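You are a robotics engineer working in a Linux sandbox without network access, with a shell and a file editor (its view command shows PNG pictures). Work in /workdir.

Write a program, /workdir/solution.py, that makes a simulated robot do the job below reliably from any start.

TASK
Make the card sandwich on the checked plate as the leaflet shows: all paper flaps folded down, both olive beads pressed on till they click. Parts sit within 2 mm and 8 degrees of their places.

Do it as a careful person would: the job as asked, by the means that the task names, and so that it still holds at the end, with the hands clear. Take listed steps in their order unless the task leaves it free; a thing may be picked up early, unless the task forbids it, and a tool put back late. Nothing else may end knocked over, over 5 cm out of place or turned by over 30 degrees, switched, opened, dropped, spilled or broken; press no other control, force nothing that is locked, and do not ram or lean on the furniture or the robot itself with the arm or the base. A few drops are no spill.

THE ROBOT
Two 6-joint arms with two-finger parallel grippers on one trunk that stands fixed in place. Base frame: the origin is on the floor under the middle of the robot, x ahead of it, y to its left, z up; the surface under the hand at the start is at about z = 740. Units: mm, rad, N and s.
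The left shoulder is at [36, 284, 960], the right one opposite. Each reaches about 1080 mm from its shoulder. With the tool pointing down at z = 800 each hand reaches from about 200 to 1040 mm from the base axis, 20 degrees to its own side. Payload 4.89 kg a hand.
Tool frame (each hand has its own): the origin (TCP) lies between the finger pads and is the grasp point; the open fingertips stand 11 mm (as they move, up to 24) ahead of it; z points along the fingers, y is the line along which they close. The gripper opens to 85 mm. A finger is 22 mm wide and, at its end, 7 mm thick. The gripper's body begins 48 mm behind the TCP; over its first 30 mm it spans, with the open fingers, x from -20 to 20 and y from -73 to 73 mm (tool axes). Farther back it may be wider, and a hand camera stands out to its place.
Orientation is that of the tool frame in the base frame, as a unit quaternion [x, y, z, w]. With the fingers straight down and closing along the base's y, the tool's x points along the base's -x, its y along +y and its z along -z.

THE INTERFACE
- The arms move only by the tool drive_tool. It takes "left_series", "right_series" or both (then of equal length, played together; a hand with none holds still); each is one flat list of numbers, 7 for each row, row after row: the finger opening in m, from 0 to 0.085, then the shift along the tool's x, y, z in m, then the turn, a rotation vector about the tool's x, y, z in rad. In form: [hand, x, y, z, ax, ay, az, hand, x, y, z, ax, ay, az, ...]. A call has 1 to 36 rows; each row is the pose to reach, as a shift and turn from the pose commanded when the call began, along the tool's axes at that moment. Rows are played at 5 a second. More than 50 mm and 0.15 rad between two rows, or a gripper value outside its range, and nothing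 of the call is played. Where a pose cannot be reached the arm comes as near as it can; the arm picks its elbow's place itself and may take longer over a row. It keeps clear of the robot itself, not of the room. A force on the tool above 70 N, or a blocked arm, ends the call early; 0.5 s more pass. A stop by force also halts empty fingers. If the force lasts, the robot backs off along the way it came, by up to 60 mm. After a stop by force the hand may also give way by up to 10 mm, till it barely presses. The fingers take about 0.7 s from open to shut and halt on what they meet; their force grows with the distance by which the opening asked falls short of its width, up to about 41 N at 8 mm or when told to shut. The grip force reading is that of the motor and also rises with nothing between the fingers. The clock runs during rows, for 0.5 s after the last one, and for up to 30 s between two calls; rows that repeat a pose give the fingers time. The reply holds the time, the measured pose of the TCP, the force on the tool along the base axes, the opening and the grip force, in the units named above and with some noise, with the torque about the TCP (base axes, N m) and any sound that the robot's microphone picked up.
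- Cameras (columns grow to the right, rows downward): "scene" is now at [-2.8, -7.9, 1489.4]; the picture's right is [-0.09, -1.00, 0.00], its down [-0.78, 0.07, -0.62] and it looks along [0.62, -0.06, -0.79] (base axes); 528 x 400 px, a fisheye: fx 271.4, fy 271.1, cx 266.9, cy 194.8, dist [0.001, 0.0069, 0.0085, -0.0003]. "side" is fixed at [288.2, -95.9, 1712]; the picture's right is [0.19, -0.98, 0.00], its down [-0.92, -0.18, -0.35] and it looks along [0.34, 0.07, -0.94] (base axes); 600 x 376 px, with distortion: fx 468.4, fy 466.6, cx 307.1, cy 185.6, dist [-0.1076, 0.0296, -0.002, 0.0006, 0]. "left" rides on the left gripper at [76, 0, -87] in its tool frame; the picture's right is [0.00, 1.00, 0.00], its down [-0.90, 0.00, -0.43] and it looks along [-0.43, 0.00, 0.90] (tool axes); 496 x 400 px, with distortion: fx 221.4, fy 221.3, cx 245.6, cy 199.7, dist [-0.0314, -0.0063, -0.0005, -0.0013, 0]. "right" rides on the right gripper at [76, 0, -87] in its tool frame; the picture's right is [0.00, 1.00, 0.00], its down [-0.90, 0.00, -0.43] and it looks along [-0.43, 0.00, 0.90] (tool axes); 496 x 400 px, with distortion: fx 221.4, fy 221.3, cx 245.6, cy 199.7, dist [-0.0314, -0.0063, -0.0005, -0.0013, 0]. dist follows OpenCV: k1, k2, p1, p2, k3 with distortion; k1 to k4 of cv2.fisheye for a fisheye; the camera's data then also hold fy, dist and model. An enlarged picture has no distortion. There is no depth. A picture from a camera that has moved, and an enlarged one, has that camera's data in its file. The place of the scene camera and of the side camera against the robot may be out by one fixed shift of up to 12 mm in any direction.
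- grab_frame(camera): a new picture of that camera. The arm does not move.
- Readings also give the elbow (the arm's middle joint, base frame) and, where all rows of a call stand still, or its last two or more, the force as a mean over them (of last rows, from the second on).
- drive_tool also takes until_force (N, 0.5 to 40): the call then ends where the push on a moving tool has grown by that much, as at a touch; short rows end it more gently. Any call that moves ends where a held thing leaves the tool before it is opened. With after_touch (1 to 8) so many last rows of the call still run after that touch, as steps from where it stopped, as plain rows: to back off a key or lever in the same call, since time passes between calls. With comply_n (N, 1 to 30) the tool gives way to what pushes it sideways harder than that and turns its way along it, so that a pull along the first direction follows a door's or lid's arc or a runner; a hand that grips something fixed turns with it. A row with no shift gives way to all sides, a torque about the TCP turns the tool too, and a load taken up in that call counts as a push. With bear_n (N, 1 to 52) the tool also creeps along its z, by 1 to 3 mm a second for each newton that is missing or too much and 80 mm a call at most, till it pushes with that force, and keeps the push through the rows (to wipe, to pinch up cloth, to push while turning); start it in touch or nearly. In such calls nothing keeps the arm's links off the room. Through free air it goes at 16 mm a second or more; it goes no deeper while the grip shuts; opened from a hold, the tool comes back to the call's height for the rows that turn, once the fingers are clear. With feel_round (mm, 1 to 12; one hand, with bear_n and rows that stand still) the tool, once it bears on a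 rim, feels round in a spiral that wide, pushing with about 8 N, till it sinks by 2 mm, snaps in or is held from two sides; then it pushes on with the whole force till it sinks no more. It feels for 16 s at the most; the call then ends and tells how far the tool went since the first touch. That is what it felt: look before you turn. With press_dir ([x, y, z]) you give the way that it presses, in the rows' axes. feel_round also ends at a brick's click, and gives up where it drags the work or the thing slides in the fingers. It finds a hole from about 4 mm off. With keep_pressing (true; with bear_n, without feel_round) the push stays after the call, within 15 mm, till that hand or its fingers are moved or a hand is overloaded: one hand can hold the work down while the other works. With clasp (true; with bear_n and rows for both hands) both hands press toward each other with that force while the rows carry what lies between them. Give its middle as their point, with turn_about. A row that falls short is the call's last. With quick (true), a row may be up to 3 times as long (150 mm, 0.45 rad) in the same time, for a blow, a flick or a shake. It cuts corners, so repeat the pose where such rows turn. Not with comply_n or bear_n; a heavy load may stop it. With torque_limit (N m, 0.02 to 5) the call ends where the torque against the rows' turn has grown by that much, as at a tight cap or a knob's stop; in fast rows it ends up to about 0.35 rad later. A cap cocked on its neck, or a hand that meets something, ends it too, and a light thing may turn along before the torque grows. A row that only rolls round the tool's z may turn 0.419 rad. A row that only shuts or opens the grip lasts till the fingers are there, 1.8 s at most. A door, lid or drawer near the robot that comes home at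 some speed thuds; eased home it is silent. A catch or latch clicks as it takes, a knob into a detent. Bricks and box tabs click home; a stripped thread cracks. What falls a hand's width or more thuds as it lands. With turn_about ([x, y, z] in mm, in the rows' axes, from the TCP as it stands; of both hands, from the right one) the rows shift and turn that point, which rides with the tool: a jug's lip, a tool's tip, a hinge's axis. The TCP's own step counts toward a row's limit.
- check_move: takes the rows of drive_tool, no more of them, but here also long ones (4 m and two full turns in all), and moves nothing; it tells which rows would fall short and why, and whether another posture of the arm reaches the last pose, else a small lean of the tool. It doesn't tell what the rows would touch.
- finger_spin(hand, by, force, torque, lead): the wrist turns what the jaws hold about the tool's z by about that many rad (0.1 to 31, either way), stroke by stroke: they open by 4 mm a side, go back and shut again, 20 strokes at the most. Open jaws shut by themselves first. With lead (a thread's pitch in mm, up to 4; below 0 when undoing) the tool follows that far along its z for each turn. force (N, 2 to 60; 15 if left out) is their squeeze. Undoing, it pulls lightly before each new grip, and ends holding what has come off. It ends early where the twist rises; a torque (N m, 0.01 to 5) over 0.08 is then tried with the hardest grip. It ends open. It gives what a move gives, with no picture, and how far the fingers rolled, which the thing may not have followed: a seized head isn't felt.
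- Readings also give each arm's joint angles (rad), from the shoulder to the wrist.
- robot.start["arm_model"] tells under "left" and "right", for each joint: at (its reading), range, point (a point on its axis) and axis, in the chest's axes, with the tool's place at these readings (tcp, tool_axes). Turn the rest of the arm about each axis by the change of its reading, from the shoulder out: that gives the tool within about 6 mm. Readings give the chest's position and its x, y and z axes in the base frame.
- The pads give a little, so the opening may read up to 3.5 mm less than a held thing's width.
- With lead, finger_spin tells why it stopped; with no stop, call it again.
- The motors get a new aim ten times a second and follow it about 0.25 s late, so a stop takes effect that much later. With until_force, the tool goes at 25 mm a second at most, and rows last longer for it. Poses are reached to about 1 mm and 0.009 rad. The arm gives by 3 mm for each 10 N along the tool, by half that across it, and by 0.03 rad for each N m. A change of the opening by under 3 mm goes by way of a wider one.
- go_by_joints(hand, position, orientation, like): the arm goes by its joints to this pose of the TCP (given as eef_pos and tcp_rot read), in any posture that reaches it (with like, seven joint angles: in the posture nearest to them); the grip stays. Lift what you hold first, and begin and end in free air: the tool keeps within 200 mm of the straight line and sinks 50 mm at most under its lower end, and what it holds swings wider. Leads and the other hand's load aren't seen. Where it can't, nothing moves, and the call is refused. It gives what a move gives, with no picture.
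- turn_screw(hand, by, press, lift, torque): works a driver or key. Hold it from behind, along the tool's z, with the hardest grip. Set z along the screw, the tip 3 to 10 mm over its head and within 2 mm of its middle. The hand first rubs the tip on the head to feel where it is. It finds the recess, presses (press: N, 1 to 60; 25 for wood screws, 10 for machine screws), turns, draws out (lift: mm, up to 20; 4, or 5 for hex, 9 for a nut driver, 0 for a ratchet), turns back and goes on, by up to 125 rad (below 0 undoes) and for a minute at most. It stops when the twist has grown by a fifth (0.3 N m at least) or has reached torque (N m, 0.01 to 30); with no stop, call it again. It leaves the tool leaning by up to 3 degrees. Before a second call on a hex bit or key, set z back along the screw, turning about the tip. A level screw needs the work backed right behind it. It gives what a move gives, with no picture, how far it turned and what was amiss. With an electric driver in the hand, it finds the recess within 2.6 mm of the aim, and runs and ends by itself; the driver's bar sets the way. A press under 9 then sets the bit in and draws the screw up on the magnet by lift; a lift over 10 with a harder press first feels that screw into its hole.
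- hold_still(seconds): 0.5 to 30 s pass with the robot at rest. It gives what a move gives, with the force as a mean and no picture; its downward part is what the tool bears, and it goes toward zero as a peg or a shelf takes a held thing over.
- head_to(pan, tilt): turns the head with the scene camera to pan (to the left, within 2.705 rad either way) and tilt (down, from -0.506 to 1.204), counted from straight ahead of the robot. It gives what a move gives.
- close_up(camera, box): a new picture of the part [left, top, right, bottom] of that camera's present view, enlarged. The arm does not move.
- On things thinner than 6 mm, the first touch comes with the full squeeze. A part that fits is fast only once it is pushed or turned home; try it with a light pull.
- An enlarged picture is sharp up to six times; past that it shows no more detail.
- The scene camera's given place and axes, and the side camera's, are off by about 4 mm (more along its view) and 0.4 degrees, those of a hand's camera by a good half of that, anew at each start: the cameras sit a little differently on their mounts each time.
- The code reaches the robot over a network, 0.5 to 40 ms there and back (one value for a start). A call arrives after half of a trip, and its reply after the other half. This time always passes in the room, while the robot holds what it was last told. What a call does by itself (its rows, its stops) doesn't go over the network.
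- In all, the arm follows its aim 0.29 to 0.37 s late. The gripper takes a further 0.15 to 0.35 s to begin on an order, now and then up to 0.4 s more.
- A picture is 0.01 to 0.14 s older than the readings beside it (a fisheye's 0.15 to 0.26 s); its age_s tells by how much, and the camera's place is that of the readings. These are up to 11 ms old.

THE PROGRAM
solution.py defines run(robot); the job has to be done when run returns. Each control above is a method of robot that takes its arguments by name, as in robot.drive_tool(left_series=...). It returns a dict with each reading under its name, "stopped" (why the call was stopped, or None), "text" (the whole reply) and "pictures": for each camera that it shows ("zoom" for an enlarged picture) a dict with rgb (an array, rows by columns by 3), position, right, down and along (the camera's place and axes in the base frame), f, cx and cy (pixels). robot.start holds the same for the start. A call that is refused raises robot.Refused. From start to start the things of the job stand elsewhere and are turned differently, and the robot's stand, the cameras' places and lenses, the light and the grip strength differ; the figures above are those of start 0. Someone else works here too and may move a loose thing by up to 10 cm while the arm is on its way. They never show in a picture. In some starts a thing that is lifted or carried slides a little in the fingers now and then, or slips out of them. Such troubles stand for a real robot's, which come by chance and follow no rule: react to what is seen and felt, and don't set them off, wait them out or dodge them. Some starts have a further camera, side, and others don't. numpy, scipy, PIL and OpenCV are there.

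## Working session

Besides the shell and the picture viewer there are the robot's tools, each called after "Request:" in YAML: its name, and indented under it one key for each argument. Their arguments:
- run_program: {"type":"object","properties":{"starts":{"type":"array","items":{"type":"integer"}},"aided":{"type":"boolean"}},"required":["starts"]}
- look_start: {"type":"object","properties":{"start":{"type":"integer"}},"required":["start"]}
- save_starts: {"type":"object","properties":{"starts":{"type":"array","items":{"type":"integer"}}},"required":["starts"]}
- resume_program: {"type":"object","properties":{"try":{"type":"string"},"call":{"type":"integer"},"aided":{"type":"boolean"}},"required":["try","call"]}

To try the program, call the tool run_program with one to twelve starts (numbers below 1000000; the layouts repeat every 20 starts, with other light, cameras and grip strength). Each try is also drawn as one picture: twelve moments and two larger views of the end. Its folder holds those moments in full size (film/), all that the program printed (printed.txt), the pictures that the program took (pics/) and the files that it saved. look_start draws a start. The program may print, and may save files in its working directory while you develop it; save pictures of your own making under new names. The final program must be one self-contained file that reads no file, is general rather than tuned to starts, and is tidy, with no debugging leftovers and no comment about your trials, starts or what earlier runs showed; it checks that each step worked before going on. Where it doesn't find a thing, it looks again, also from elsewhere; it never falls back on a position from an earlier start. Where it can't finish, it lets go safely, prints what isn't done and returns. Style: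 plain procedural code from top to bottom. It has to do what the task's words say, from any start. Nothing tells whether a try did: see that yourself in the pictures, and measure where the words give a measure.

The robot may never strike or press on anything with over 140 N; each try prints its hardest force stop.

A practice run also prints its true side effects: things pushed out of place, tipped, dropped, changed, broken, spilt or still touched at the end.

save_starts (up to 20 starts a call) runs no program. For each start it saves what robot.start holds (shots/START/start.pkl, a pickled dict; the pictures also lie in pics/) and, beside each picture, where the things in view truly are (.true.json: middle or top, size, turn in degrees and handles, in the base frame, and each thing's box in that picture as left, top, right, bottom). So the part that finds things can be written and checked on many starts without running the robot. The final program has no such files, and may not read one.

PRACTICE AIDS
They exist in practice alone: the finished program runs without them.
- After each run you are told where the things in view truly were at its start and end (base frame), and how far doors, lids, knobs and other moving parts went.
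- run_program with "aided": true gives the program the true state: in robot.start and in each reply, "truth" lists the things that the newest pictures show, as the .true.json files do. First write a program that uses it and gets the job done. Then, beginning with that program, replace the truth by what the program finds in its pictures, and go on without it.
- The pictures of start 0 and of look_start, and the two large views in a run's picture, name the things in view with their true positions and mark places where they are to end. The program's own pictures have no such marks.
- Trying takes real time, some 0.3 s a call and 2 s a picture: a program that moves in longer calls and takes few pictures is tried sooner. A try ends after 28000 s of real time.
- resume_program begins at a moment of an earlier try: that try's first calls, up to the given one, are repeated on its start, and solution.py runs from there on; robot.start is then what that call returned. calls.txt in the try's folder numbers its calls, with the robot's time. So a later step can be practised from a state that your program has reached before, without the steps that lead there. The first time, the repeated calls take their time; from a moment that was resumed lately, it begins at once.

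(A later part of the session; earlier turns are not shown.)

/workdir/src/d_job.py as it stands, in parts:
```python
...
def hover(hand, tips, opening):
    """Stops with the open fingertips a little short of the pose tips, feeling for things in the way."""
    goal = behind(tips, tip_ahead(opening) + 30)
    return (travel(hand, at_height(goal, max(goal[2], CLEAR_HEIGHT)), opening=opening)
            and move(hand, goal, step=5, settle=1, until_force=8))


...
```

Request:
run_program:
  starts: [115]
  aided: true

```text
start 115: the program ran to its end; ended at 544 s after 345 calls; force stops 0; side effects: none; picture: runs/036_start115/film.png
truly, at the start (base frame, mm): pale bread tile middle [557.0, 115.0, 767.0], turned -90.0 degrees; punched lettuce card middle [733.0, -265.0, 766.0], turned -86.0 degrees; punched ham card middle [733.0, 195.0, 766.0], turned -96.0 degrees; punched cheese card middle [733.0, -160.0, 766.0], turned -82.0 degrees; punched onion card middle [645.0, -265.0, 766.0], turned -93.0 degrees; dark bread tile middle [557.0, -185.0, 767.0], turned -90.0 degrees; punched bacon card middle [645.0, 90.0, 766.0], turned -86.0 degrees; punched tomato card middle [733.0, 90.0, 766.0], turned -96.0 degrees; punched egg card middle [645.0, 195.0, 766.0], turned -82.0 degrees; seeded bread tile middle [645.0, -160.0, 767.0], turned -90.0 degrees; olive bead middle [791.0, 90.0, 750.0], turned 142.0 degrees; olive bead middle [462.0, -89.0, 750.0], turned -161.0 degrees; dark bread tile near flap middle [524.0, -185.0, 775.0], turned to 60.0 degrees (shut 180.0, open 0.0); dark bread tile right flap middle [557.0, -216.0, 775.0], turned to 67.0 degrees (shut 180.0, open 0.0); dark bread tile left flap middle [557.0, -155.0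, 775.0], turned to 70.0 degrees (shut 180.0, open 0.0); dark bread tile far flap middle [589.0, -185.0, 775.0], turned to 64.0 degrees (shut 180.0, open 0.0)
truly, at the end (base frame, mm): pale bread tile middle [614.0, -35.0, 769.0], turned -90.0 degrees; punched lettuce card middle [615.0, -36.0, 774.0], turned -91.0 degrees; punched ham card middle [614.0, -35.0, 777.0], turned -90.0 degrees; punched cheese card middle [614.0, -36.0, 780.0], turned -90.0 degrees; punched onion card middle [615.0, -36.0, 783.0], turned -90.0 degrees; dark bread tile middle [615.0, -35.0, 788.0], turned -90.0 degrees; punched bacon card middle [614.0, -35.0, 793.0], turned -90.0 degrees; punched tomato card middle [614.0, -35.0, 796.0], turned -90.0 degrees; punched egg card middle [615.0, -36.0, 799.0], turned -90.0 degrees; seeded bread tile middle [614.0, -36.0, 804.0], turned -90.0 degrees; olive bead middle [625.0, -47.0, 819.0], turned 98.0 degrees; olive bead middle [603.0, -25.0, 819.0], turned 155.0 degrees; blue napkin middle [644.0, -508.0, 764.0], its own corners [[699.0, -451.0, 779.0], [635.0, -461.0, 753.0], [592.0, -610.0, 773.0], [722.0, -535.0, 754.0]], 25% lying open; yellow napkin middle [731.0, 440.0, 763.0], its own corners [[683.0, 455.0, 740.0], [653.0, 406.0, 792.0], [830.0, 419.0, 768.0], [771.0, 405.0, 740.0]], 20% lying open; dark bread tile right flap middle [615.0, -59.0, 791.0], turned to 180.0 degrees (shut 180.0, open 0.0)
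truly, parts that move: dark bread tile near flap turns from 180 (shut) to 0 (open) degrees: 60 at the start, 60 to 180 on the way, 180 at the end; dark bread tile right flap turns from 180 (shut) to 0 (open) degrees: 67 at the start, 66.9 to 180 on the way, 180 at the end; dark bread tile left flap turns from 180 (shut) to 0 (open) degrees: 70 at the start, 69.8 to 180 on the way, 180 at the end; dark bread tile far flap turns from 180 (shut) to 0 (open) degrees: 64 at the start, 64 to 180 on the way, 180 at the end; pale bread tile right flap turns from 180 (shut) to 0 (open) degrees: 67 at the start, 67 to 180 on the way, 180 at the end; pale bread tile far flap turns from 180 (shut) to 0 (open) degrees: 64 at the start, 64 to 180 on the way, 180 at the end; pale bread tile near flap turns from 180 (shut) to 0 (open) degrees: 60 at the start, 60 to 180 on the way, 180 at the end; pale bread tile left flap turns from 180 (shut) to 0 (open) degrees: 70 at the start, 69.9 to 180 on the way, 180 at the end
```

```bash
cd /workdir/runs; awk '/===== egg/,0' 036_start115/log.txt | grep "grip \|held\|call\|on stack" | sed 's/stopped in row/STOP/; s/(left hand).*//; s/until_force/uf/' | cut -c1-190 | head -16
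```

```text
[404]   call {'uf': 8} l [645.1 193.6 798.8] [-0.01  0.11  8.49] tip 785.6 F [0.0, 0.2, -0.3] op 78.5 0.1  []
[407]   call {'uf': 4} l [645.1 194.3 768.9] [-0.02  0.23  8.49] tip 755.7 F [-0.5, -0.4, -0.2] op 78.5 0.0  []
[411] grip l [644.1 194.  772.6] [-0.01  0.11  8.49] tip 754.4 F [0.8, 0.0, 0.2] op 61.9 32.2  []
[411] held [-1.01 -0.    5.98] [(array([ 0.06, -0.57,  0.08]), array([-0.13,  0.08]))]
[415] held [-0.95 -0.57  6.06] [(array([-0.02, -0.55,  0.01]), array([0.07, 0.53]))]
[416]   call {'uf': 6} l [614.3 -35.  833.7] [-0.23 -0.46  0.34] tip 815.5 F [0.3, -1.0, -0.2] op 61.9 32.2  []
[419]   call {'uf': 4} l [613.9 -35.2 819.2] [-0.23 -0.46  0.34] tip 801.0 F [-0.3, 1.0, -0.2] op 61.9 31.9  []
[420]   call {'uf': 10} l [613.9 -35.3 816.2] [-0.23 -0.46  0.34] tip 798.0 F [-0.1, -0.5, -0.4] op 61.9 32.4  []
[425] on stack True 0.049
[440]   call {'uf': 8} r [ 643.8 -160.8  800. ] [-0.11 -0.    0.46] tip 784.8 F [-0.5, -0.5, -0.5] op 72.7 0.0  []
[443]   call {'uf': 4} r [ 644.6 -160.1  771.1] [-0.11 -0.    0.46] tip 755.9 F [0.1, 0.0, -0.6] op 72.7 0.0  []
[446] grip r [ 644.6 -160.9  774.8] [-0.11 -0.    0.  ] tip 755.3 F [-0.7, -0.7, 0.3] op 56.9 33.9  []
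[446] held [-0.23 -0.    4.91] [(array([ 0.37, -0.07,  0.02]), array([ 0.54, -0.19]))]
[450] held [ 0.14 -0.07  4.93] [(array([0.11, 0.07, 0.28]), array([ 0.01, -0.06]))]
[451]   call {'uf': 6} r [614.7 -35.5 835.2] [0.11 0.   0.46] tip 815.7 F [0.2, 0.2, 0.0] op 56.9 33.6  []
[454]   call {'uf': 4} r [615.2 -35.6 821.7] [0.11 0.   0.34] tip 802.2 F [0.6, -0.6, 0.5] op 56.9 33.6  []
```

```bash
cd /workdir; ls runs | tail -2; sed -n '248,281p' runs/035_start115/calls.txt | sed 's/ s drive_tool/d/; s/ s close_up/c/' | tr '\n' ';'; cat > solution.py <<'E'
def run(robot):
    s=robot.start
    print({k:s[k] for k in ('clock','left_eef_pos','left_force','left_opening','left_grasp_force','stopped')})
    r=robot.grab_frame(camera='left')
    print([(t['name'].split()[-2],t['centre'],t.get('tilt')) for t in r['truth'] if any(n in t['name'] for n in('egg','tomato','bacon'))])
E
```

```text
035_start119
036_start115
248 392.5d;249 394.4d;250 394.4c;251 397.5d;252 397.5c;253 399.3d;254 399.3c;255 401.4d;256 404.9d;257 404.9c;258 408.3d;259 409.8d;260 411.5d;261 411.5c;262 415.6d;263 415.6c;264 415.7c;265 417.0d;266 419.9d;267 421.1d;268 421.9d;269 423.3d;270 424.6d;271 428.2d;272 431.9d;273 433.9d;274 435.0d;275 437.9d;276 437.9c;277 440.1d;278 440.1c;279 441.8d;280 441.8c;281 444.0d;
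```

Request:
resume_program:
  try: "035_start115"
  call: 266
  aided: true

```text
start 115: the program ran to its end; ended at 420 s after 1 calls; force stops 0; side effects: club egg is still touched; picture: runs/037_start115/film.png
truly, at the start (base frame, mm): pale bread tile middle [557.0, 115.0, 767.0], turned -90.0 degrees; punched lettuce card middle [733.0, -265.0, 766.0], turned -86.0 degrees; punched ham card middle [733.0, 195.0, 766.0], turned -96.0 degrees; punched cheese card middle [733.0, -160.0, 766.0], turned -82.0 degrees; punched onion card middle [645.0, -265.0, 766.0], turned -93.0 degrees; dark bread tile middle [557.0, -185.0, 767.0], turned -90.0 degrees; punched bacon card middle [645.0, 90.0, 766.0], turned -86.0 degrees; punched tomato card middle [733.0, 90.0, 766.0], turned -96.0 degrees; punched egg card middle [645.0, 195.0, 766.0], turned -82.0 degrees; seeded bread tile middle [645.0, -160.0, 767.0], turned -90.0 degrees; olive bead middle [791.0, 90.0, 750.0], turned 142.0 degrees; olive bead middle [462.0, -89.0, 750.0], turned -161.0 degrees; dark bread tile near flap middle [524.0, -185.0, 775.0], turned to 60.0 degrees (shut 180.0, open 0.0); dark bread tile right flap middle [557.0, -216.0, 775.0], turned to 67.0 degrees (shut 180.0, open 0.0); dark bread tile left flap middle [557.0, -155.0, 775.0], turned to 70.0 degrees (shut 180.0, open 0.0); dark bread tile far flap middle [589.0, -185.0, 775.0], turned to 64.0 degrees (shut 180.0, open 0.0)
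truly, at the end (base frame, mm): pale bread tile middle [615.0, -34.0, 769.0], turned -90.0 degrees; punched lettuce card middle [615.0, -34.0, 774.0], turned -91.0 degrees; punched ham card middle [614.0, -34.0, 777.0], turned -91.0 degrees; punched cheese card middle [615.0, -34.0, 780.0], turned -91.0 degrees; punched onion card middle [615.0, -35.0, 783.0], turned -91.0 degrees; dark bread tile middle [614.0, -34.0, 788.0], turned -90.0 degrees; punched bacon card middle [614.0, -35.0, 793.0], turned -90.0 degrees; punched tomato card middle [614.0, -34.0, 796.0], turned -90.0 degrees; punched egg card middle [615.0, -35.0, 812.0], turned -90.0 degrees; seeded bread tile middle [645.0, -160.0, 767.0], turned -90.0 degrees; olive bead middle [791.0, 90.0, 750.0], turned 142.0 degrees; olive bead middle [462.0, -89.0, 750.0], turned -161.0 degrees; dark bread tile right flap middle [615.0, -58.0, 791.0], turned to 180.0 degrees (shut 180.0, open 0.0); dark bread tile left flap middle [614.0, -10.0, 791.0], turned to 180.0 degrees (shut 180.0, open 0.0); dark bread tile far flap middle [640.0, -34.0, 791.0], turned to 180.0 degrees (shut 180.0, open 0.0); dark bread tile near flap middle [589.0, -34.0, 791.0], turned to 180.0 degrees (shut 180.0, open 0.0)
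truly, parts that move: dark bread tile near flap turns from 180 (shut) to 0 (open) degrees: 60 at the start, 60 to 180 on the way, 180 at the end; dark bread tile right flap turns from 180 (shut) to 0 (open) degrees: 67 at the start, 66.9 to 180 on the way, 180 at the end; dark bread tile left flap turns from 180 (shut) to 0 (open) degrees: 70 at the start, 69.8 to 180 on the way, 180 at the end; dark bread tile far flap turns from 180 (shut) to 0 (open) degrees: 64 at the start, 64 to 180 on the way, 180 at the end; pale bread tile right flap turns from 180 (shut) to 0 (open) degrees: 67 at the start, 67 to 180 on the way, 180 at the end; pale bread tile far flap turns from 180 (shut) to 0 (open) degrees: 64 at the start, 64 to 180 on the way, 180 at the end; pale bread tile near flap turns from 180 (shut) to 0 (open) degrees: 60 at the start, 60 to 180 on the way, 180 at the end; pale bread tile left flap turns from 180 (shut) to 0 (open) degrees: 70 at the start, 69.9 to 180 on the way, 180 at the end
{'clock': 419.9, 'left_eef_pos': [614.7, -35.1, 818.6], 'left_force': [-2.5, -0.1, -0.2], 'left_opening': 62.0, 'left_grasp_force': 33.6, 'stopped': None}
[('bacon', [614.0, -35.0, 793.0], 0), ('tomato', [614.0, -34.0, 796.0], 0), ('egg', [615.0, -35.0, 812.0], 0)]
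```

Request:
resume_program:
  try: "035_start115"
  call: 270
  aided: true

```text
start 115: the program ran to its end; ended at 425 s after 1 calls; force stops 0; side effects: club egg is still touched; picture: runs/038_start115/film.png
truly, at the start (base frame, mm): pale bread tile middle [557.0, 115.0, 767.0], turned -90.0 degrees; punched lettuce card middle [733.0, -265.0, 766.0], turned -86.0 degrees; punched ham card middle [733.0, 195.0, 766.0], turned -96.0 degrees; punched cheese card middle [733.0, -160.0, 766.0], turned -82.0 degrees; punched onion card middle [645.0, -265.0, 766.0], turned -93.0 degrees; dark bread tile middle [557.0, -185.0, 767.0], turned -90.0 degrees; punched bacon card middle [645.0, 90.0, 766.0], turned -86.0 degrees; punched tomato card middle [733.0, 90.0, 766.0], turned -96.0 degrees; punched egg card middle [645.0, 195.0, 766.0], turned -82.0 degrees; seeded bread tile middle [645.0, -160.0, 767.0], turned -90.0 degrees; olive bead middle [791.0, 90.0, 750.0], turned 142.0 degrees; olive bead middle [462.0, -89.0, 750.0], turned -161.0 degrees; dark bread tile near flap middle [524.0, -185.0, 775.0], turned to 60.0 degrees (shut 180.0, open 0.0); dark bread tile right flap middle [557.0, -216.0, 775.0], turned to 67.0 degrees (shut 180.0, open 0.0); dark bread tile left flap middle [557.0, -155.0, 775.0], turned to 70.0 degrees (shut 180.0, open 0.0); dark bread tile far flap middle [589.0, -185.0, 775.0], turned to 64.0 degrees (shut 180.0, open 0.0)
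truly, at the end (base frame, mm): pale bread tile middle [615.0, -34.0, 769.0], turned -90.0 degrees; punched lettuce card middle [615.0, -34.0, 774.0], turned -90.0 degrees; punched ham card middle [615.0, -34.0, 777.0], turned -90.0 degrees; punched cheese card middle [615.0, -34.0, 781.0], turned -90.0 degrees; dark bread tile middle [615.0, -34.0, 793.0], turned -91.0 degrees; punched bacon card middle [615.0, -34.0, 810.0], turned -92.0 degrees; punched tomato card middle [615.0, -34.0, 814.0], turned -91.0 degrees; punched egg card middle [616.0, -36.0, 825.0], turned -90.0 degrees; seeded bread tile middle [645.0, -160.0, 767.0], turned -90.0 degrees; olive bead middle [791.0, 90.0, 750.0], turned 142.0 degrees; olive bead middle [462.0, -89.0, 750.0], turned -161.0 degrees; dark bread tile left flap middle [616.0, -5.0, 806.0], turned to 58.6 degrees (shut 180.0, open 0.0); dark bread tile near flap middle [590.0, -35.0, 796.0], turned to 180.0 degrees (shut 180.0, open 0.0); dark bread tile right flap middle [615.0, -58.0, 792.0], turned to 180.0 degrees (shut 180.0, open 0.0); pale bread tile near flap middle [590.0, -34.0, 772.0], turned to 180.0 degrees (shut 180.0, open 0.0); pale bread tile left flap middle [616.0, -10.0, 772.0], turned to 180.0 degrees (shut 180.0, open 0.0)
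truly, parts that move: dark bread tile near flap turns from 180 (shut) to 0 (open) degrees: 60 at the start, 60 to 181.4 on the way, 180 at the end; dark bread tile right flap turns from 180 (shut) to 0 (open) degrees: 67 at the start, 67 to 180 on the way, 180 at the end; dark bread tile left flap turns from 180 (shut) to 0 (open) degrees: 70 at the start, 58.5 to 180 on the way, 58.6 at the end; dark bread tile far flap turns from 180 (shut) to 0 (open) degrees: 64 at the start, 64 to 64 on the way, 64 at the end; pale bread tile near flap turns from 180 (shut) to 0 (open) degrees: 180 at the start, 180 to 180 on the way, 180 at the end; pale bread tile left flap turns from 180 (shut) to 0 (open) degrees: 180 at the start, 180 to 180 on the way, 180 at the end
{'clock': 424.6, 'left_eef_pos': [615.8, -35.9, 831.0], 'left_force': [-0.5, 0.8, 1.9], 'left_opening': 62.0, 'left_grasp_force': 33.3, 'stopped': "stopped in row 4 (left hand): the force on the tool changed by as much as was asked; the commanded pose now lies on the row's line, as far along as the tool got"}
[('bacon', [615.0, -34.0, 810.0], 20), ('tomato', [615.0, -34.0, 814.0], 19), ('egg', [616.0, -36.0, 825.0], 3)]
```

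Request:
resume_program:
  try: "035_start115"
  call: 267
  aided: true

```text
start 115: the program ran to its end; ended at 421 s after 1 calls; force stops 0; side effects: club rye left is still touched; club egg is still touched; picture: runs/039_start115/film.png
truly, at the start (base frame, mm): pale bread tile middle [557.0, 115.0, 767.0], turned -90.0 degrees; punched lettuce card middle [733.0, -265.0, 766.0], turned -86.0 degrees; punched ham card middle [733.0, 195.0, 766.0], turned -96.0 degrees; punched cheese card middle [733.0, -160.0, 766.0], turned -82.0 degrees; punched onion card middle [645.0, -265.0, 766.0], turned -93.0 degrees; dark bread tile middle [557.0, -185.0, 767.0], turned -90.0 degrees; punched bacon card middle [645.0, 90.0, 766.0], turned -86.0 degrees; punched tomato card middle [733.0, 90.0, 766.0], turned -96.0 degrees; punched egg card middle [645.0, 195.0, 766.0], turned -82.0 degrees; seeded bread tile middle [645.0, -160.0, 767.0], turned -90.0 degrees; olive bead middle [791.0, 90.0, 750.0], turned 142.0 degrees; olive bead middle [462.0, -89.0, 750.0], turned -161.0 degrees; dark bread tile near flap middle [524.0, -185.0, 775.0], turned to 60.0 degrees (shut 180.0, open 0.0); dark bread tile right flap middle [557.0, -216.0, 775.0], turned to 67.0 degrees (shut 180.0, open 0.0); dark bread tile left flap middle [557.0, -155.0, 775.0], turned to 70.0 degrees (shut 180.0, open 0.0); dark bread tile far flap middle [589.0, -185.0, 775.0], turned to 64.0 degrees (shut 180.0, open 0.0)
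truly, at the end (base frame, mm): pale bread tile middle [615.0, -34.0, 769.0], turned -90.0 degrees; punched lettuce card middle [615.0, -35.0, 774.0], turned -91.0 degrees; punched ham card middle [615.0, -35.0, 777.0], turned -91.0 degrees; punched cheese card middle [615.0, -35.0, 780.0], turned -91.0 degrees; dark bread tile middle [615.0, -35.0, 790.0], turned -90.0 degrees; punched bacon card middle [615.0, -35.0, 798.0], turned -90.0 degrees; punched tomato card middle [615.0, -35.0, 802.0], turned -90.0 degrees; punched egg card middle [615.0, -35.0, 815.0], turned -90.0 degrees; seeded bread tile middle [645.0, -160.0, 767.0], turned -90.0 degrees; olive bead middle [791.0, 90.0, 750.0], turned 142.0 degrees; olive bead middle [462.0, -89.0, 750.0], turned -161.0 degrees; dark bread tile left flap middle [615.0, -6.0, 801.0], turned to 74.3 degrees (shut 180.0, open 0.0); dark bread tile near flap middle [590.0, -36.0, 793.0], turned to 181.4 degrees (shut 180.0, open 0.0); dark bread tile right flap middle [615.0, -59.0, 791.0], turned to 180.0 degrees (shut 180.0, open 0.0); pale bread tile left flap middle [616.0, -11.0, 772.0], turned to 180.0 degrees (shut 180.0, open 0.0); pale bread tile near flap middle [590.0, -34.0, 772.0], turned to 180.0 degrees (shut 180.0, open 0.0)
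truly, parts that move: dark bread tile near flap turns from 180 (shut) to 0 (open) degrees: 60 at the start, 60 to 181.4 on the way, 181.4 at the end; dark bread tile right flap turns from 180 (shut) to 0 (open) degrees: 67 at the start, 67 to 180 on the way, 180 at the end; dark bread tile left flap turns from 180 (shut) to 0 (open) degrees: 70 at the start, 70 to 180 on the way, 74.3 at the end; dark bread tile far flap turns from 180 (shut) to 0 (open) degrees: 64 at the start, 64 to 64 on the way, 64 at the end; pale bread tile near flap turns from 180 (shut) to 0 (open) degrees: 180 at the start, 180 to 180 on the way, 180 at the end; pale bread tile left flap turns from 180 (shut) to 0 (open) degrees: 180 at the start, 180 to 180 on the way, 180 at the end
{'clock': 421.1, 'left_eef_pos': [614.8, -35.3, 820.9], 'left_force': [-3.1, 3.1, 7.9], 'left_opening': 62.0, 'left_grasp_force': 33.9, 'stopped': "stopped in row 1 (left hand): the force on the tool changed by as much as was asked; the commanded pose now lies on the row's line, as far along as the tool got"}
[('bacon', [615.0, -35.0, 798.0], 6), ('tomato', [615.0, -35.0, 802.0], 6), ('egg', [615.0, -35.0, 814.0], 1)]
```

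Request:
resume_program:
  try: "035_start115"
  call: 269
  aided: true

```text
start 115: the program ran to its end; ended at 423 s after 1 calls; force stops 0; side effects: club egg is still touched; picture: runs/040_start115/film.png
truly, at the start (base frame, mm): pale bread tile middle [557.0, 115.0, 767.0], turned -90.0 degrees; punched lettuce card middle [733.0, -265.0, 766.0], turned -86.0 degrees; punched ham card middle [733.0, 195.0, 766.0], turned -96.0 degrees; punched cheese card middle [733.0, -160.0, 766.0], turned -82.0 degrees; punched onion card middle [645.0, -265.0, 766.0], turned -93.0 degrees; dark bread tile middle [557.0, -185.0, 767.0], turned -90.0 degrees; punched bacon card middle [645.0, 90.0, 766.0], turned -86.0 degrees; punched tomato card middle [733.0, 90.0, 766.0], turned -96.0 degrees; punched egg card middle [645.0, 195.0, 766.0], turned -82.0 degrees; seeded bread tile middle [645.0, -160.0, 767.0], turned -90.0 degrees; olive bead middle [791.0, 90.0, 750.0], turned 142.0 degrees; olive bead middle [462.0, -89.0, 750.0], turned -161.0 degrees; dark bread tile near flap middle [524.0, -185.0, 775.0], turned to 60.0 degrees (shut 180.0, open 0.0); dark bread tile right flap middle [557.0, -216.0, 775.0], turned to 67.0 degrees (shut 180.0, open 0.0); dark bread tile left flap middle [557.0, -155.0, 775.0], turned to 70.0 degrees (shut 180.0, open 0.0); dark bread tile far flap middle [589.0, -185.0, 775.0], turned to 64.0 degrees (shut 180.0, open 0.0)
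truly, at the end (base frame, mm): pale bread tile middle [615.0, -34.0, 769.0], turned -90.0 degrees; punched lettuce card middle [615.0, -34.0, 774.0], turned -90.0 degrees; punched ham card middle [615.0, -34.0, 777.0], turned -90.0 degrees; punched cheese card middle [615.0, -34.0, 781.0], turned -90.0 degrees; dark bread tile middle [615.0, -35.0, 793.0], turned -91.0 degrees; punched bacon card middle [615.0, -34.0, 809.0], turned -92.0 degrees; punched tomato card middle [615.0, -34.0, 813.0], turned -91.0 degrees; punched egg card middle [616.0, -36.0, 824.0], turned -90.0 degrees; seeded bread tile middle [645.0, -160.0, 767.0], turned -90.0 degrees; olive bead middle [791.0, 90.0, 750.0], turned 142.0 degrees; olive bead middle [462.0, -89.0, 750.0], turned -161.0 degrees; dark bread tile left flap middle [616.0, -5.0, 806.0], turned to 58.5 degrees (shut 180.0, open 0.0); dark bread tile near flap middle [590.0, -35.0, 796.0], turned to 180.0 degrees (shut 180.0, open 0.0); dark bread tile right flap middle [615.0, -58.0, 792.0], turned to 180.0 degrees (shut 180.0, open 0.0); pale bread tile near flap middle [590.0, -34.0, 772.0], turned to 180.0 degrees (shut 180.0, open 0.0); pale bread tile left flap middle [616.0, -10.0, 772.0], turned to 180.0 degrees (shut 180.0, open 0.0)
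truly, parts that move: dark bread tile near flap turns from 180 (shut) to 0 (open) degrees: 60 at the start, 60 to 181.4 on the way, 180 at the end; dark bread tile right flap turns from 180 (shut) to 0 (open) degrees: 67 at the start, 67 to 180 on the way, 180 at the end; dark bread tile left flap turns from 180 (shut) to 0 (open) degrees: 70 at the start, 58.5 to 180 on the way, 58.5 at the end; dark bread tile far flap turns from 180 (shut) to 0 (open) degrees: 64 at the start, 64 to 64 on the way, 64 at the end; pale bread tile near flap turns from 180 (shut) to 0 (open) degrees: 180 at the start, 180 to 180 on the way, 180 at the end; pale bread tile left flap turns from 180 (shut) to 0 (open) degrees: 180 at the start, 180 to 180 on the way, 180 at the end
{'clock': 423.3, 'left_eef_pos': [615.8, -36.3, 829.7], 'left_force': [-0.1, -0.5, 1.5], 'left_opening': 62.0, 'left_grasp_force': 33.4, 'stopped': "stopped in row 4 (left hand): the force on the tool changed by as much as was asked; the commanded pose now lies on the row's line, as far along as the tool got"}
[('bacon', [615.0, -34.0, 809.0], 19), ('tomato', [615.0, -34.0, 813.0], 17), ('egg', [616.0, -36.0, 824.0], 3)]
```

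```bash
cd /workdir; cat > solution.py <<'E'
def run(robot):
    def show(s):
        r=robot.grab_frame(camera='left')
        print(s['clock'],s['left_eef_pos'],s['left_force'],bool(s['stopped']),[(t['name'].split()[-2][0],t['centre'][2]) for t in r['truth'] if any(n in t['name'] for n in('egg','tomato','bacon'))])
    for k in range(2): show(robot.hold_still(seconds=1.5))
    for k in range(8): show(robot.drive_tool(left_series=[0.052,0,0,0.001,0,0,0],until_force=10))
E
```

```text
(no output)
```

Request:
resume_program:
  try: "035_start115"
  call: 266
  aided: true

```text
start 115: the program ran to its end; ended at 432 s after 20 calls; force stops 0; side effects: club bacon is still touched; club egg is still touched; picture: runs/041_start115/film.png
truly, at the start (base frame, mm): pale bread tile middle [557.0, 115.0, 767.0], turned -90.0 degrees; punched lettuce card middle [733.0, -265.0, 766.0], turned -86.0 degrees; punched ham card middle [733.0, 195.0, 766.0], turned -96.0 degrees; punched cheese card middle [733.0, -160.0, 766.0], turned -82.0 degrees; punched onion card middle [645.0, -265.0, 766.0], turned -93.0 degrees; dark bread tile middle [557.0, -185.0, 767.0], turned -90.0 degrees; punched bacon card middle [645.0, 90.0, 766.0], turned -86.0 degrees; punched tomato card middle [733.0, 90.0, 766.0], turned -96.0 degrees; punched egg card middle [645.0, 195.0, 766.0], turned -82.0 degrees; seeded bread tile middle [645.0, -160.0, 767.0], turned -90.0 degrees; olive bead middle [791.0, 90.0, 750.0], turned 142.0 degrees; olive bead middle [462.0, -89.0, 750.0], turned -161.0 degrees; dark bread tile near flap middle [524.0, -185.0, 775.0], turned to 60.0 degrees (shut 180.0, open 0.0); dark bread tile right flap middle [557.0, -216.0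, 775.0], turned to 67.0 degrees (shut 180.0, open 0.0); dark bread tile left flap middle [557.0, -155.0, 775.0], turned to 70.0 degrees (shut 180.0, open 0.0); dark bread tile far flap middle [589.0, -185.0, 775.0], turned to 64.0 degrees (shut 180.0, open 0.0)
truly, at the end (base frame, mm): pale bread tile middle [615.0, -34.0, 769.0], turned -90.0 degrees; punched lettuce card middle [615.0, -34.0, 774.0], turned -91.0 degrees; punched ham card middle [614.0, -34.0, 777.0], turned -91.0 degrees; punched cheese card middle [615.0, -34.0, 780.0], turned -91.0 degrees; dark bread tile middle [614.0, -34.0, 788.0], turned -90.0 degrees; punched bacon card middle [614.0, -35.0, 793.0], turned -90.0 degrees; punched tomato card middle [614.0, -34.0, 796.0], turned -90.0 degrees; punched egg card middle [615.0, -35.0, 806.0], turned -90.0 degrees; seeded bread tile middle [645.0, -160.0, 767.0], turned -90.0 degrees; olive bead middle [791.0, 90.0, 750.0], turned 142.0 degrees; olive bead middle [462.0, -89.0, 750.0], turned -161.0 degrees; dark bread tile right flap middle [615.0, -58.0, 791.0], turned to 180.0 degrees (shut 180.0, open 0.0); dark bread tile left flap middle [614.0, -10.0, 791.0], turned to 180.0 degrees (shut 180.0, open 0.0); dark bread tile near flap middle [589.0, -34.0, 791.0], turned to 180.0 degrees (shut 180.0, open 0.0); pale bread tile near flap middle [590.0, -34.0, 772.0], turned to 180.0 degrees (shut 180.0, open 0.0); checked plate middle [615.0, -35.0, 786.0], turned -90.0 degrees
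truly, parts that move: dark bread tile near flap turns from 180 (shut) to 0 (open) degrees: 60 at the start, 60 to 180 on the way, 180 at the end; dark bread tile right flap turns from 180 (shut) to 0 (open) degrees: 67 at the start, 67 to 180 on the way, 180 at the end; dark bread tile left flap turns from 180 (shut) to 0 (open) degrees: 70 at the start, 70 to 180 on the way, 180 at the end; dark bread tile far flap turns from 180 (shut) to 0 (open) degrees: 64 at the start, 64 to 64 on the way, 64 at the end; pale bread tile near flap turns from 180 (shut) to 0 (open) degrees: 180 at the start, 180 to 180 on the way, 180 at the end
421.9 [614.7, -35.1, 818.6] [-3.1, -0.1, 0.2] False [('b', 793.0), ('t', 796.0), ('e', 812.0)]
424.0 [614.7, -35.1, 818.6] [-2.6, 0.3, -0.3] False [('b', 793.0), ('t', 796.0), ('e', 812.0)]
424.9 [614.9, -35.0, 817.7] [-1.1, 0.3, 0.5] False [('b', 793.0), ('t', 796.0), ('e', 811.0)]
425.9 [614.8, -34.9, 816.6] [-0.1, 0.6, -0.6] False [('b', 793.0), ('t', 796.0), ('e', 810.0)]
426.8 [614.9, -35.2, 815.1] [0.5, -0.9, 0.6] False [('b', 793.0), ('t', 796.0), ('e', 808.0)]
427.7 [614.8, -35.0, 813.9] [-0.3, -0.7, -0.2] False [('b', 793.0), ('t', 796.0), ('e', 807.0)]
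428.7 [614.1, -35.1, 813.9] [0.3, 1.1, -0.2] False [('b', 793.0), ('t', 796.0), ('e', 807.0)]
429.6 [614.3, -35.0, 813.2] [0.5, 0.7, 2.6] False [('b', 793.0), ('t', 796.0), ('e', 807.0)]
430.5 [614.3, -35.0, 813.2] [-0.3, -0.4, 3.1] False [('b', 793.0), ('t', 796.0), ('e', 807.0)]
431.5 [614.4, -35.0, 813.1] [-0.8, 0.7, 4.4] False [('b', 793.0), ('t', 796.0), ('e', 806.0)]
```

```bash
cd /workdir; cp solution.py dev/probe.py; cp dev/final_035.py solution.py
```

```text
(no output)
```

```bash
cd /workdir; ls; ls dev | head -80; cmp solution.py dev/final_035.py && echo same; grep -n "def " src/d_job.py
```

```text
dev
pics
runs
shots
solution.py
src
src_028
start0
a1.py
a2.py
a3.py
b1.py
b2.py
b3.py
bp.py
bp2.py
bp3.py
build.sh
c1.py
cal0.py
chk.py
cr.py
dbg.py
drop.py
e.py
ed.py
final.py
final_035.py
h1.py
h2.py
lf.py
lib.py
lib0.py
m.png
m2.png
mont.py
old_core.py
p1.py
p2.py
p3.py
p4.py
p5.py
p6.py
p7.py
probe.py
quiet.py
resume.py
side0.png
side18.png
side9.png
st.py
sum.py
sum2.py
sum3.py
sv.py
t1.py
t2.py
t3.py
t4.py
t5.py
t6.py
t7.py
t8.py
t9.py
tab.py
tab2.py
util.py
v1.py
v2.py
v3.py
same
3:def holding(hand):
7:def hover(hand, tips, opening):
14:def grasp(hand, tips, slack, width, squeeze):
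32:def carrying(hand, point, target, rotation):
38:def centred(hand, point):
45:def let_go(hand):
51:def set_down(hand, pose):
60:def card_grip(hand, card, axes, tried):
66:    def swing(angle):
69:    def cost(grip):
80:def pick_card(hand, name, middle, axes, tried):
107:def held_card(hand, hold, leeway):
118:    def slid(x):
121:    def misfit(x, holes):
133:def on_pin_tips(hand, hold, thickness):
140:def thread_card(hand, hold, thickness, top):
167:def look_at_stack(hand, top):
175:def flaps_down(view, face, axes):
177:    def blueness(offset):
182:def lay_card(name, top):
206:def fold_flaps(hand, name, top):
227:def free_patch(side):
236:def grip_bead(hand, middle, tips, opening):
248:def pick_bead(hand, middle, axis, tried):
259:def lay_out(hand, side, middle, axis):
273:def start_on_pin(hand, side, middle, rotation):
292:def press_home(hand):
308:def seat_of(side):
314:def put_bead(side):
349:def make_sandwich(steps):
375:def run(robot):
```

```bash
cd /workdir; cat src/d_job.py
```

```text
# ---------------------------------------------------------------- gripping

def holding(hand):
    return read(hand, "opening") > state["opening"][hand] + 2.5


def hover(hand, tips, opening):
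    """Stops with the open fingertips a little short of the pose tips, feeling for things in the way."""
    goal = behind(tips, tip_ahead(opening) + 30)
    return (travel(hand, at_height(goal, max(goal[2], CLEAR_HEIGHT)), opening=opening)
            and move(hand, goal, step=5, settle=1, until_force=8))


def grasp(hand, tips, slack, width, squeeze):
    """Feels its way to within slack of the pose tips and grips something of this width, or else backs out."""
    start, opening = state["aim"][hand].copy(), state["opening"][hand]
    goal = behind(tips, tip_ahead(opening))
    if not move(hand, behind(goal, 20), goal, step=2.5, until_force=4):
        move(hand, behind(measured(hand), 0.7))
    if np.linalg.norm((measured(hand) - goal)[:3]) < slack:
        set_fingers(hand, width + 3)
        play(hand, [state["aim"][hand]] * 3, [width - 0.5, width - squeeze, width - squeeze])
        dbg_st(hand, "grip")
        if holding(hand):
            state["source"] = measured(hand)
            return True
        set_fingers(hand, opening)
    move(hand, start, step=15)
    return False


def carrying(hand, point, target, rotation):
    """The tool's pose that turns what it holds by the rotation and brings its point to the target."""
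    here = measured(hand)
    return pose_of(target + rotation @ (here[:3] - point), rotation @ axes_of(here), here[5])


def centred(hand, point):
    """Where the shutting fingers have pushed the point."""
    here = measured(hand)
    across = axes_of(here)[:, 1]
    return point - across * (across @ (point - here[:3]))


def let_go(hand):
    """Opens the fingers a little and draws them back."""
    set_fingers(hand, min(85.0, read(hand, "opening") + 10))
    move(hand, behind(state["aim"][hand], 25), step=15)


def set_down(hand, pose):
    """Lowers what the hand holds till it rests, about where the tool is at this pose, and lets go."""
    if holding(hand) and travel(hand, shifted(pose, UP * 20), step=25):
        move(hand, shifted(pose, UP * -30), step=1.5, until_force=3)
    let_go(hand)


# ---------------------------------------------------------------- cards

def card_grip(hand, card, axes, tried):
    """Swing, width and offset along the edge of the best grip that is unlike those tried in vain."""
    # Tiles are best held by their near and far edges, where no flap pops over before its turn.
    best = np.pi / 2 * ("crust" in card)
    eighths, offsets = (range(-4, 5), (0, -7, 7)) if "round" in card else ((-4, 0, 4), (0, -12, 12, -22, 22))

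    def swing(angle):
        return card.get("skew", 0) - SIDE[hand] * angle

    def cost(grip):
        angle, offset = grip
        camera_low, askew, _ = axes[2] @ turn(swing(angle))
        alike = sum(np.exp(-np.hypot(wrap(angle - old[0], np.pi) / 0.5, (offset - old[1]) / 15)) for old in tried[1:])
        return abs(askew) + 0.4 * max(camera_low, 0) + 0.06 * abs(angle - best) + 0.005 * abs(offset) + alike

    angle, offset = min(itertools.product(np.multiply(eighths, np.pi / 8), offsets), key=cost)
    tried.append((angle, offset))
    return swing(angle), np.hypot(card["size"][0] * np.sin(angle), card["size"][1] * np.cos(angle)), offset


def pick_card(hand, name, middle, axes, tried):
    """Grips the card by two edges, if it is still in its place. Returns how it sits in the hand, or None."""
    card = CARDS[name]
    flaps, squeeze = (9, 4) if "crust" in card else (0, 10)
    for _ in range(4):
        spare = 6 if tried else 16
        swing, width, offset = card_grip(hand, card, axes, tried)
        tool = axes @ turn(swing) @ TOOL_DOWN
        tips = pose_of(middle + tool @ [offset, 0, card["size"][2] + OVERHANG], tool, swing)
        if not hover(hand, tips, min(85.0, width + flaps + spare)):
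            continue
        pairs = find_holes(look(hand, middle, 40), middle, axes, 25)[:3]
        dbg("again", [(round(float(s), 2), p.mean(0) - middle) for s, p in pairs[:1]]); dbg_truth(hand, name)
        if not any(np.linalg.norm(holes.mean(0) - middle) < 2 for _, holes in pairs):
            return None
        if grasp(hand, tips, OVERHANG + 2.5, width, squeeze):
            here = measured(hand)
            hold = (centred(hand, middle) - here[:3]) @ axes_of(here), axes_of(here).T @ axes
            hold = held_card(hand, hold, [1.0, 1.0, 0.7, 0.1, 0.02])
            if hold:
                tried.clear()
            else:
                let_go(hand)
            return hold
    return None


def held_card(hand, hold, leeway):
    """Corrects the held card's middle and axes, in the tool frame, by where its holes show. None if they don't.

    The leeway tells how readily the card may have gone along the tool's x, y and z, and about its z and y.
    """
    here = measured(hand)
    tool = axes_of(here)
    middle = here[:3] + tool @ hold[0]
    view = look(hand, middle, 36)
    dbg_save("held", (middle, tool @ hold[1], view))

    def slid(x):
        return hold[0] + x[:3], Rotation.from_euler("zy", x[3:]).as_matrix() @ hold[1]

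    def misfit(x, holes):
        place, axes = slid(x)
        error = project(view, here[:3] + (place + [PIN, -PIN] @ axes.T) @ tool.T) - project(view, holes)
        return np.r_[error.ravel() / view["f"] * 1500, np.arcsinh(x / leeway)]

    pairs = [holes if (holes[0] - holes[1]) @ tool @ hold[1] @ PIN > 0 else holes[::-1]
             for _, holes in find_holes(view, middle, tool @ hold[1], 30)[:1]]
    fits = [least_squares(misfit, np.zeros(5), x_scale=leeway, args=[holes]).x for holes in pairs]
    dbg("held", hold[0], [(x[:3], np.degrees(x[3:])) for x in fits])
    return next((slid(x) for x in fits if all(abs(x) < [15, 3, 12, 0.2, 0.5])), None)


def on_pin_tips(hand, hold, thickness):
    """The tool's pose at which the held card lies level on the pins' tips, its holes over them."""
    plate, yaw = state["plate"]
    tool = turn(yaw) @ hold[1].T
    return pose_of(plate + UP * (PIN_HEIGHT + thickness) - tool @ hold[0], tool, state["aim"][hand][5])


def thread_card(hand, hold, thickness, top):
    """Slides the held card down the pins to just above the height top. Returns whether it is on them."""
    travel(hand, shifted(on_pin_tips(hand, hold, thickness), UP * 14), step=25, settle=2)
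    for _ in range(5):
        hold = holding(hand) and held_card(hand, hold, [0.3, 0.3, 0.6, 0.004, 0.015])
        dbg_truth(hand, "")
        if not hold:
            return False
        if not plate_in_place(hand):
            follow_plate(hand)
            travel(hand, shifted(on_pin_tips(hand, hold, thickness), UP * 14), step=25, settle=2)
            continue
        touching = on_pin_tips(hand, hold, thickness)
        move(hand, shifted(touching, UP * 6), step=3, until_force=6)
        move(hand, shifted(touching, UP * 4), shifted(touching, UP * -8), step=1.5, until_force=4)
        sunk = touching[2] - measured(hand)[2]
        if sunk > 2.5:
            end = at_height(touching, top + 2 + max(hold[0][2] + thickness, tip_ahead(read(hand, "opening"))))
            for _ in range(4):
                if not holding(hand) or move(hand, end, step=3, until_force=10) or measured(hand)[2] < end[2] + 3:
                    break
            return measured(hand)[2] < touching[2] - 6
        hold = hold[0] - UP * sunk, hold[1]
        move(hand, shifted(measured(hand), UP * 14), settle=2)
    return False


def look_at_stack(hand, top):
    """A view of the stack from above, with the middle and axes of its face at the height top."""
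    view = follow_plate(hand)
    plate, yaw = state["plate"]
    dbg_save("stack", (np.r_[plate[:2], top], yaw, view))
    return view, np.r_[plate[:2], top], turn(yaw)


def flaps_down(view, face, axes):
    """For the far, left, near and right flap, whether its brown back covers the tile's grey face."""
    def blueness(offset):
        return tint(colours(view, lattice(face + offset, axes, 3, 0.5)))[..., 1].mean()
    return [blueness(axes @ turn(k * np.pi / 2) @ [22.5, 0, 0]) < blueness(0) - 0.1 for k in range(4)]


def lay_card(name, top):
    """Puts the card on the stack, which reaches up to top. Returns the hand that did it."""
    thickness, expected, tried = CARDS[name]["size"][2], [], []
    for _ in range(10):
        hand, middle, axes = search(spot_card, measure_card, name, expected)
        hold, expected = pick_card(hand, name, middle, axes, tried), [middle]
        if not hold:
            continue
        threaded = thread_card(hand, hold, thickness, top)
        if not holding(hand):
            expected = [np.r_[measured(hand)[:2], state["centre"][2]]]
        if threaded:
            let_go(hand)
        else:
            set_down(hand, state["source"])
        view, face, axes = look_at_stack(hand, top + thickness)
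        dbg("on stack", threaded, unlikeness(view, face, axes)[name])
        if unlikeness(view, face, axes)[name] < (0.3 if threaded else 0.15):
            loose = not threaded and measure_card(hand, face, name)
            if not loose or np.linalg.norm(loose[0] - face) < 3:
                return hand
    raise Unfinished(f"the {name} could not be put on the pins")


def fold_flaps(hand, name, top):
    """Pinches each pair of flaps inward and presses them down onto the face at the height top."""
    length, width, _ = CARDS[name]["size"]
    for height in (5, 5, 3, 7):
        for swing, span in [(0, width), (-SIDE[hand] * np.pi / 2, length)]:
            plate, yaw = state["plate"]
            tips = make_pose([*plate[:2], top + height], yaw + swing)
            hover(hand, at_height(tips, plate[2] + PIN_HEIGHT - 15), 85)
            if not plate_in_place(hand):
                break
            move(hand, behind(tips, tip_ahead(85)), step=10)
            set_fingers(hand, span - 20)
            move(hand, at_height(tips, top - 3 + tip_ahead(span - 20)), step=2)
            dbg_st(hand, "fold")
        if all(flaps_down(*look_at_stack(hand, top))):
            return
    raise Unfinished(f"the flaps of the {name} did not stay down")


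# ---------------------------------------------------------------- beads

def free_patch(side):
    """The middle of a bare patch of table between the robot and the plate."""
    points = lattice(state["centre"] + [-185, 40 * SIDE[side], -PLATE_HEIGHT], LEVEL, (60, 220), 1.0)
    left, right = (clutter(state["maps"][hand], points) for hand in SIDE)
    busy = ndimage.maximum_filter(np.where(points[..., 1] > state["centre"][1], left, right), (90, 160))
    cost = busy + 2e-4 * np.linalg.norm(points - points.mean((0, 1)), axis=2)
    return points[np.unravel_index(cost.argmin(), cost.shape)]


def grip_bead(hand, middle, tips, opening):
    """Grips the bead with the fingertips at the pose tips, if it is still in its place."""
    if not hover(hand, tips, opening):
        return False
    view = look(hand, middle, 25)
    blob = blob_at(view, middle)
    dbg("again", blob and (blob["middle"] - project(view, middle)) / blob["scale"]); dbg_truth(hand, "bead")
    if blob is None or np.linalg.norm(blob["middle"] - project(view, middle)) > 4 * blob["scale"]:
        return False
    return grasp(hand, tips, 7, 16, 12)


def pick_bead(hand, middle, axis, tried):
    """Grips a bead from straight above, in a way that has room and was not tried in vain."""
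    opening, depth = (24, 7) if axis[2] > 0.9 else (27, 6)
    travel(hand, make_pose(middle + [62, 0, 150]), opening=85, settle=2)
    yaw, offset = clear_grip(look(hand, middle, 35), middle, axis, opening, tried)
    tried.append((yaw, offset))
    if grip_bead(hand, middle, make_pose(middle + turn(yaw) @ [offset, 0, -depth], yaw), opening):
        tried.clear()
    return not tried


def lay_out(hand, side, middle, axis):
    """Lays the held bead on a bare patch, its red end pointing away from this side. Returns its new place.

    A bead with its red end down is set down at a slant, so that it comes to lie.
    """
    place, yaw = free_patch(side) + UP * 8, measured(hand)[5]
    pointing = heading(axis) if axis[2] > -0.9 else yaw + np.pi
    swing = wrap(yaw - SIDE[side] * np.pi / 2 - pointing + SIDE[hand] * 0.5) - SIDE[hand] * 0.5 - yaw
    slant = SIDE[side] * axis[2] if axis[2] < -0.4 else 0.0
    pose = carrying(hand, centred(hand, middle), place, Rotation.from_euler("zx", [swing, slant]).as_matrix())
    set_down(hand, make_pose(pose[:3], yaw + swing, (slant, 0.0)))
    return place


def start_on_pin(hand, side, middle, rotation):
    """Turns the held bead by the rotation and lowers it over the pin's tip, or else puts it back."""
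    grip = carrying(hand, centred(hand, middle), np.zeros(3), rotation)
    for _ in range(3):
        travel(hand, shifted(grip, seat_of(side) + UP * 22), step=25, settle=2)
        if not holding(hand):
            break
        if plate_in_place(hand):
            seated, state["clicked"] = shifted(grip, seat_of(side)), False
            dbg_truth(hand, "bead")
            move(hand, shifted(seated, UP * 19), shifted(seated, UP * 3), step=1, until_force=5)
            if holding(hand) and (state["clicked"] or measured(hand)[2] < seated[2] + 7):
                return True
            break
        follow_plate(hand)
    set_down(hand, state["source"])
    return False


def press_home(hand):
    """Presses the held bead down its pin and lets go. Returns whether it clicked or withstood a light pull."""
    start = state["aim"][hand][2]
    while not state["clicked"] and read(hand, "force")[2] < 15 and state["aim"][hand][2] > start - 12:
        if not move(hand, shifted(state["aim"][hand], UP * -1.5)):
            break
        dbg_st(hand, "press")
    fast = state["clicked"]
    while not fast and state["aim"][hand][2] < start + 2.5 and move(hand, shifted(state["aim"][hand], UP)):
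        dbg_st(hand, "pull")
        fast = read(hand, "force")[2] < -3
    let_go(hand)
    dbg_truth(hand, "bead")
    return fast


def seat_of(side):
    """Where a bead's middle is when it is home on the pin of this side."""
    plate, yaw = state["plate"]
    return plate + turn(yaw) @ PIN * SIDE[side] + UP * (PIN_HEIGHT + 0.5)


def put_bead(side):
    """Presses a bead onto the pin on this side, "left" or "right", looking at it again after every move.

    A standing bead goes straight to the pin. A lying one is first laid out on a bare patch, then gripped
    at a slant, swung upright onto the pin, and gripped again from above for pressing.
    """
    expected, patch, tried, fast = [], np.full(3, np.inf), [], False
    for _ in range(14):
        hand, middle, axis = search(spot_beads, measure_bead, "bead", expected)
        expected, between_pins = [middle], state["plate"][1] - np.pi / 4
        if np.linalg.norm(middle - seat_of(side)) < 6:
            if fast:
                state["beads on"].append(side)
                return
            state["clicked"] = False
            fast = grip_bead(hand, middle, make_pose(middle - UP * 5, between_pins), 27) and press_home(hand)
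        elif axis[2] > 0.9:
            if (pick_bead(hand, middle, axis, tried)
                    and start_on_pin(hand, side, middle, turn(between_pins - measured(hand)[5]))):
                fast, expected = press_home(hand), [seat_of(side)]
        elif np.linalg.norm(middle - patch) < 30 and axis[1] * SIDE[side] < -0.9:
            hand, tipping = use(side), lean_to(axis * [1, 1, 0])
            slant = make_pose(middle, heading(-axis), tipping / 3)
            if (grip_bead(hand, middle, shifted(slant, axes_of(slant) @ [-3.5, 0, 4]), 28)
                    and start_on_pin(hand, side, middle, Rotation.from_rotvec(-tipping).as_matrix())):
                let_go(hand)
                fast, expected = state["clicked"], [seat_of(side)]
        elif pick_bead(hand, middle, axis, tried):
            patch = lay_out(hand, side if axis[2] > -0.9 else hand, middle, axis)
            expected = [patch]
    raise Unfinished(f"no bead could be pressed onto the {side} pin")


# ---------------------------------------------------------------- the job

def make_sandwich(steps):
    """Does the job, striking each step off the list once it is seen to be done."""
    for hand in SIDE:
        park(hand)
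    middle, yaw = find_plate()
    for hand in ("right", "left"):
        if not any(calibrate(use(hand), middle, yaw, distance) for distance in (230, 270)):
            raise Unfinished(f"the {hand} camera could not make out the plate")
    state["centre"] = state["plate"][0]
    top = state["centre"][2]
    for name, card in CARDS.items():
        dbg("=====", name); dbg_checkpoint(name.split()[0])
        hand = lay_card(name, top)
        top += card["size"][2]
        steps.remove(name)
        if "crust" in card:
            fold_flaps(hand, name, top)
            top += FLAP_THICKNESS
            steps.remove(f"{name} flaps")
    dbg_checkpoint("beads")
    for side in SIDE:
        dbg("===== bead", side)
        put_bead(side)
        steps.remove(f"{side} bead")


def run(robot):
    state.update({"robot": robot, "reply": robot.start, "clicked": False, "visited": [], "beads on": [],
                  "fix": {}, "white": {}, "maps": {}, "aim": {hand: np.zeros(6) for hand in SIDE},
                  "opening": dict.fromkeys(SIDE, 85.0)})
    state["aim"] = {hand: measured(hand) for hand in SIDE}
    state["lens"] = {hand: robot.grab_frame(camera=hand)["pictures"][hand] for hand in SIDE}
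    steps = [*CARDS, "pale bread flaps", "dark bread flaps", "left bead", "right bead"]
    try:
        make_sandwich(steps)
    except (Unfinished, robot.Refused, np.linalg.LinAlgError) as trouble:
        print(f"Stopped: {trouble}. Not done: {', '.join(steps)}.")
    for hand in SIDE:
        if holding(hand):
            set_down(hand, state["source"])
        park(hand)
```

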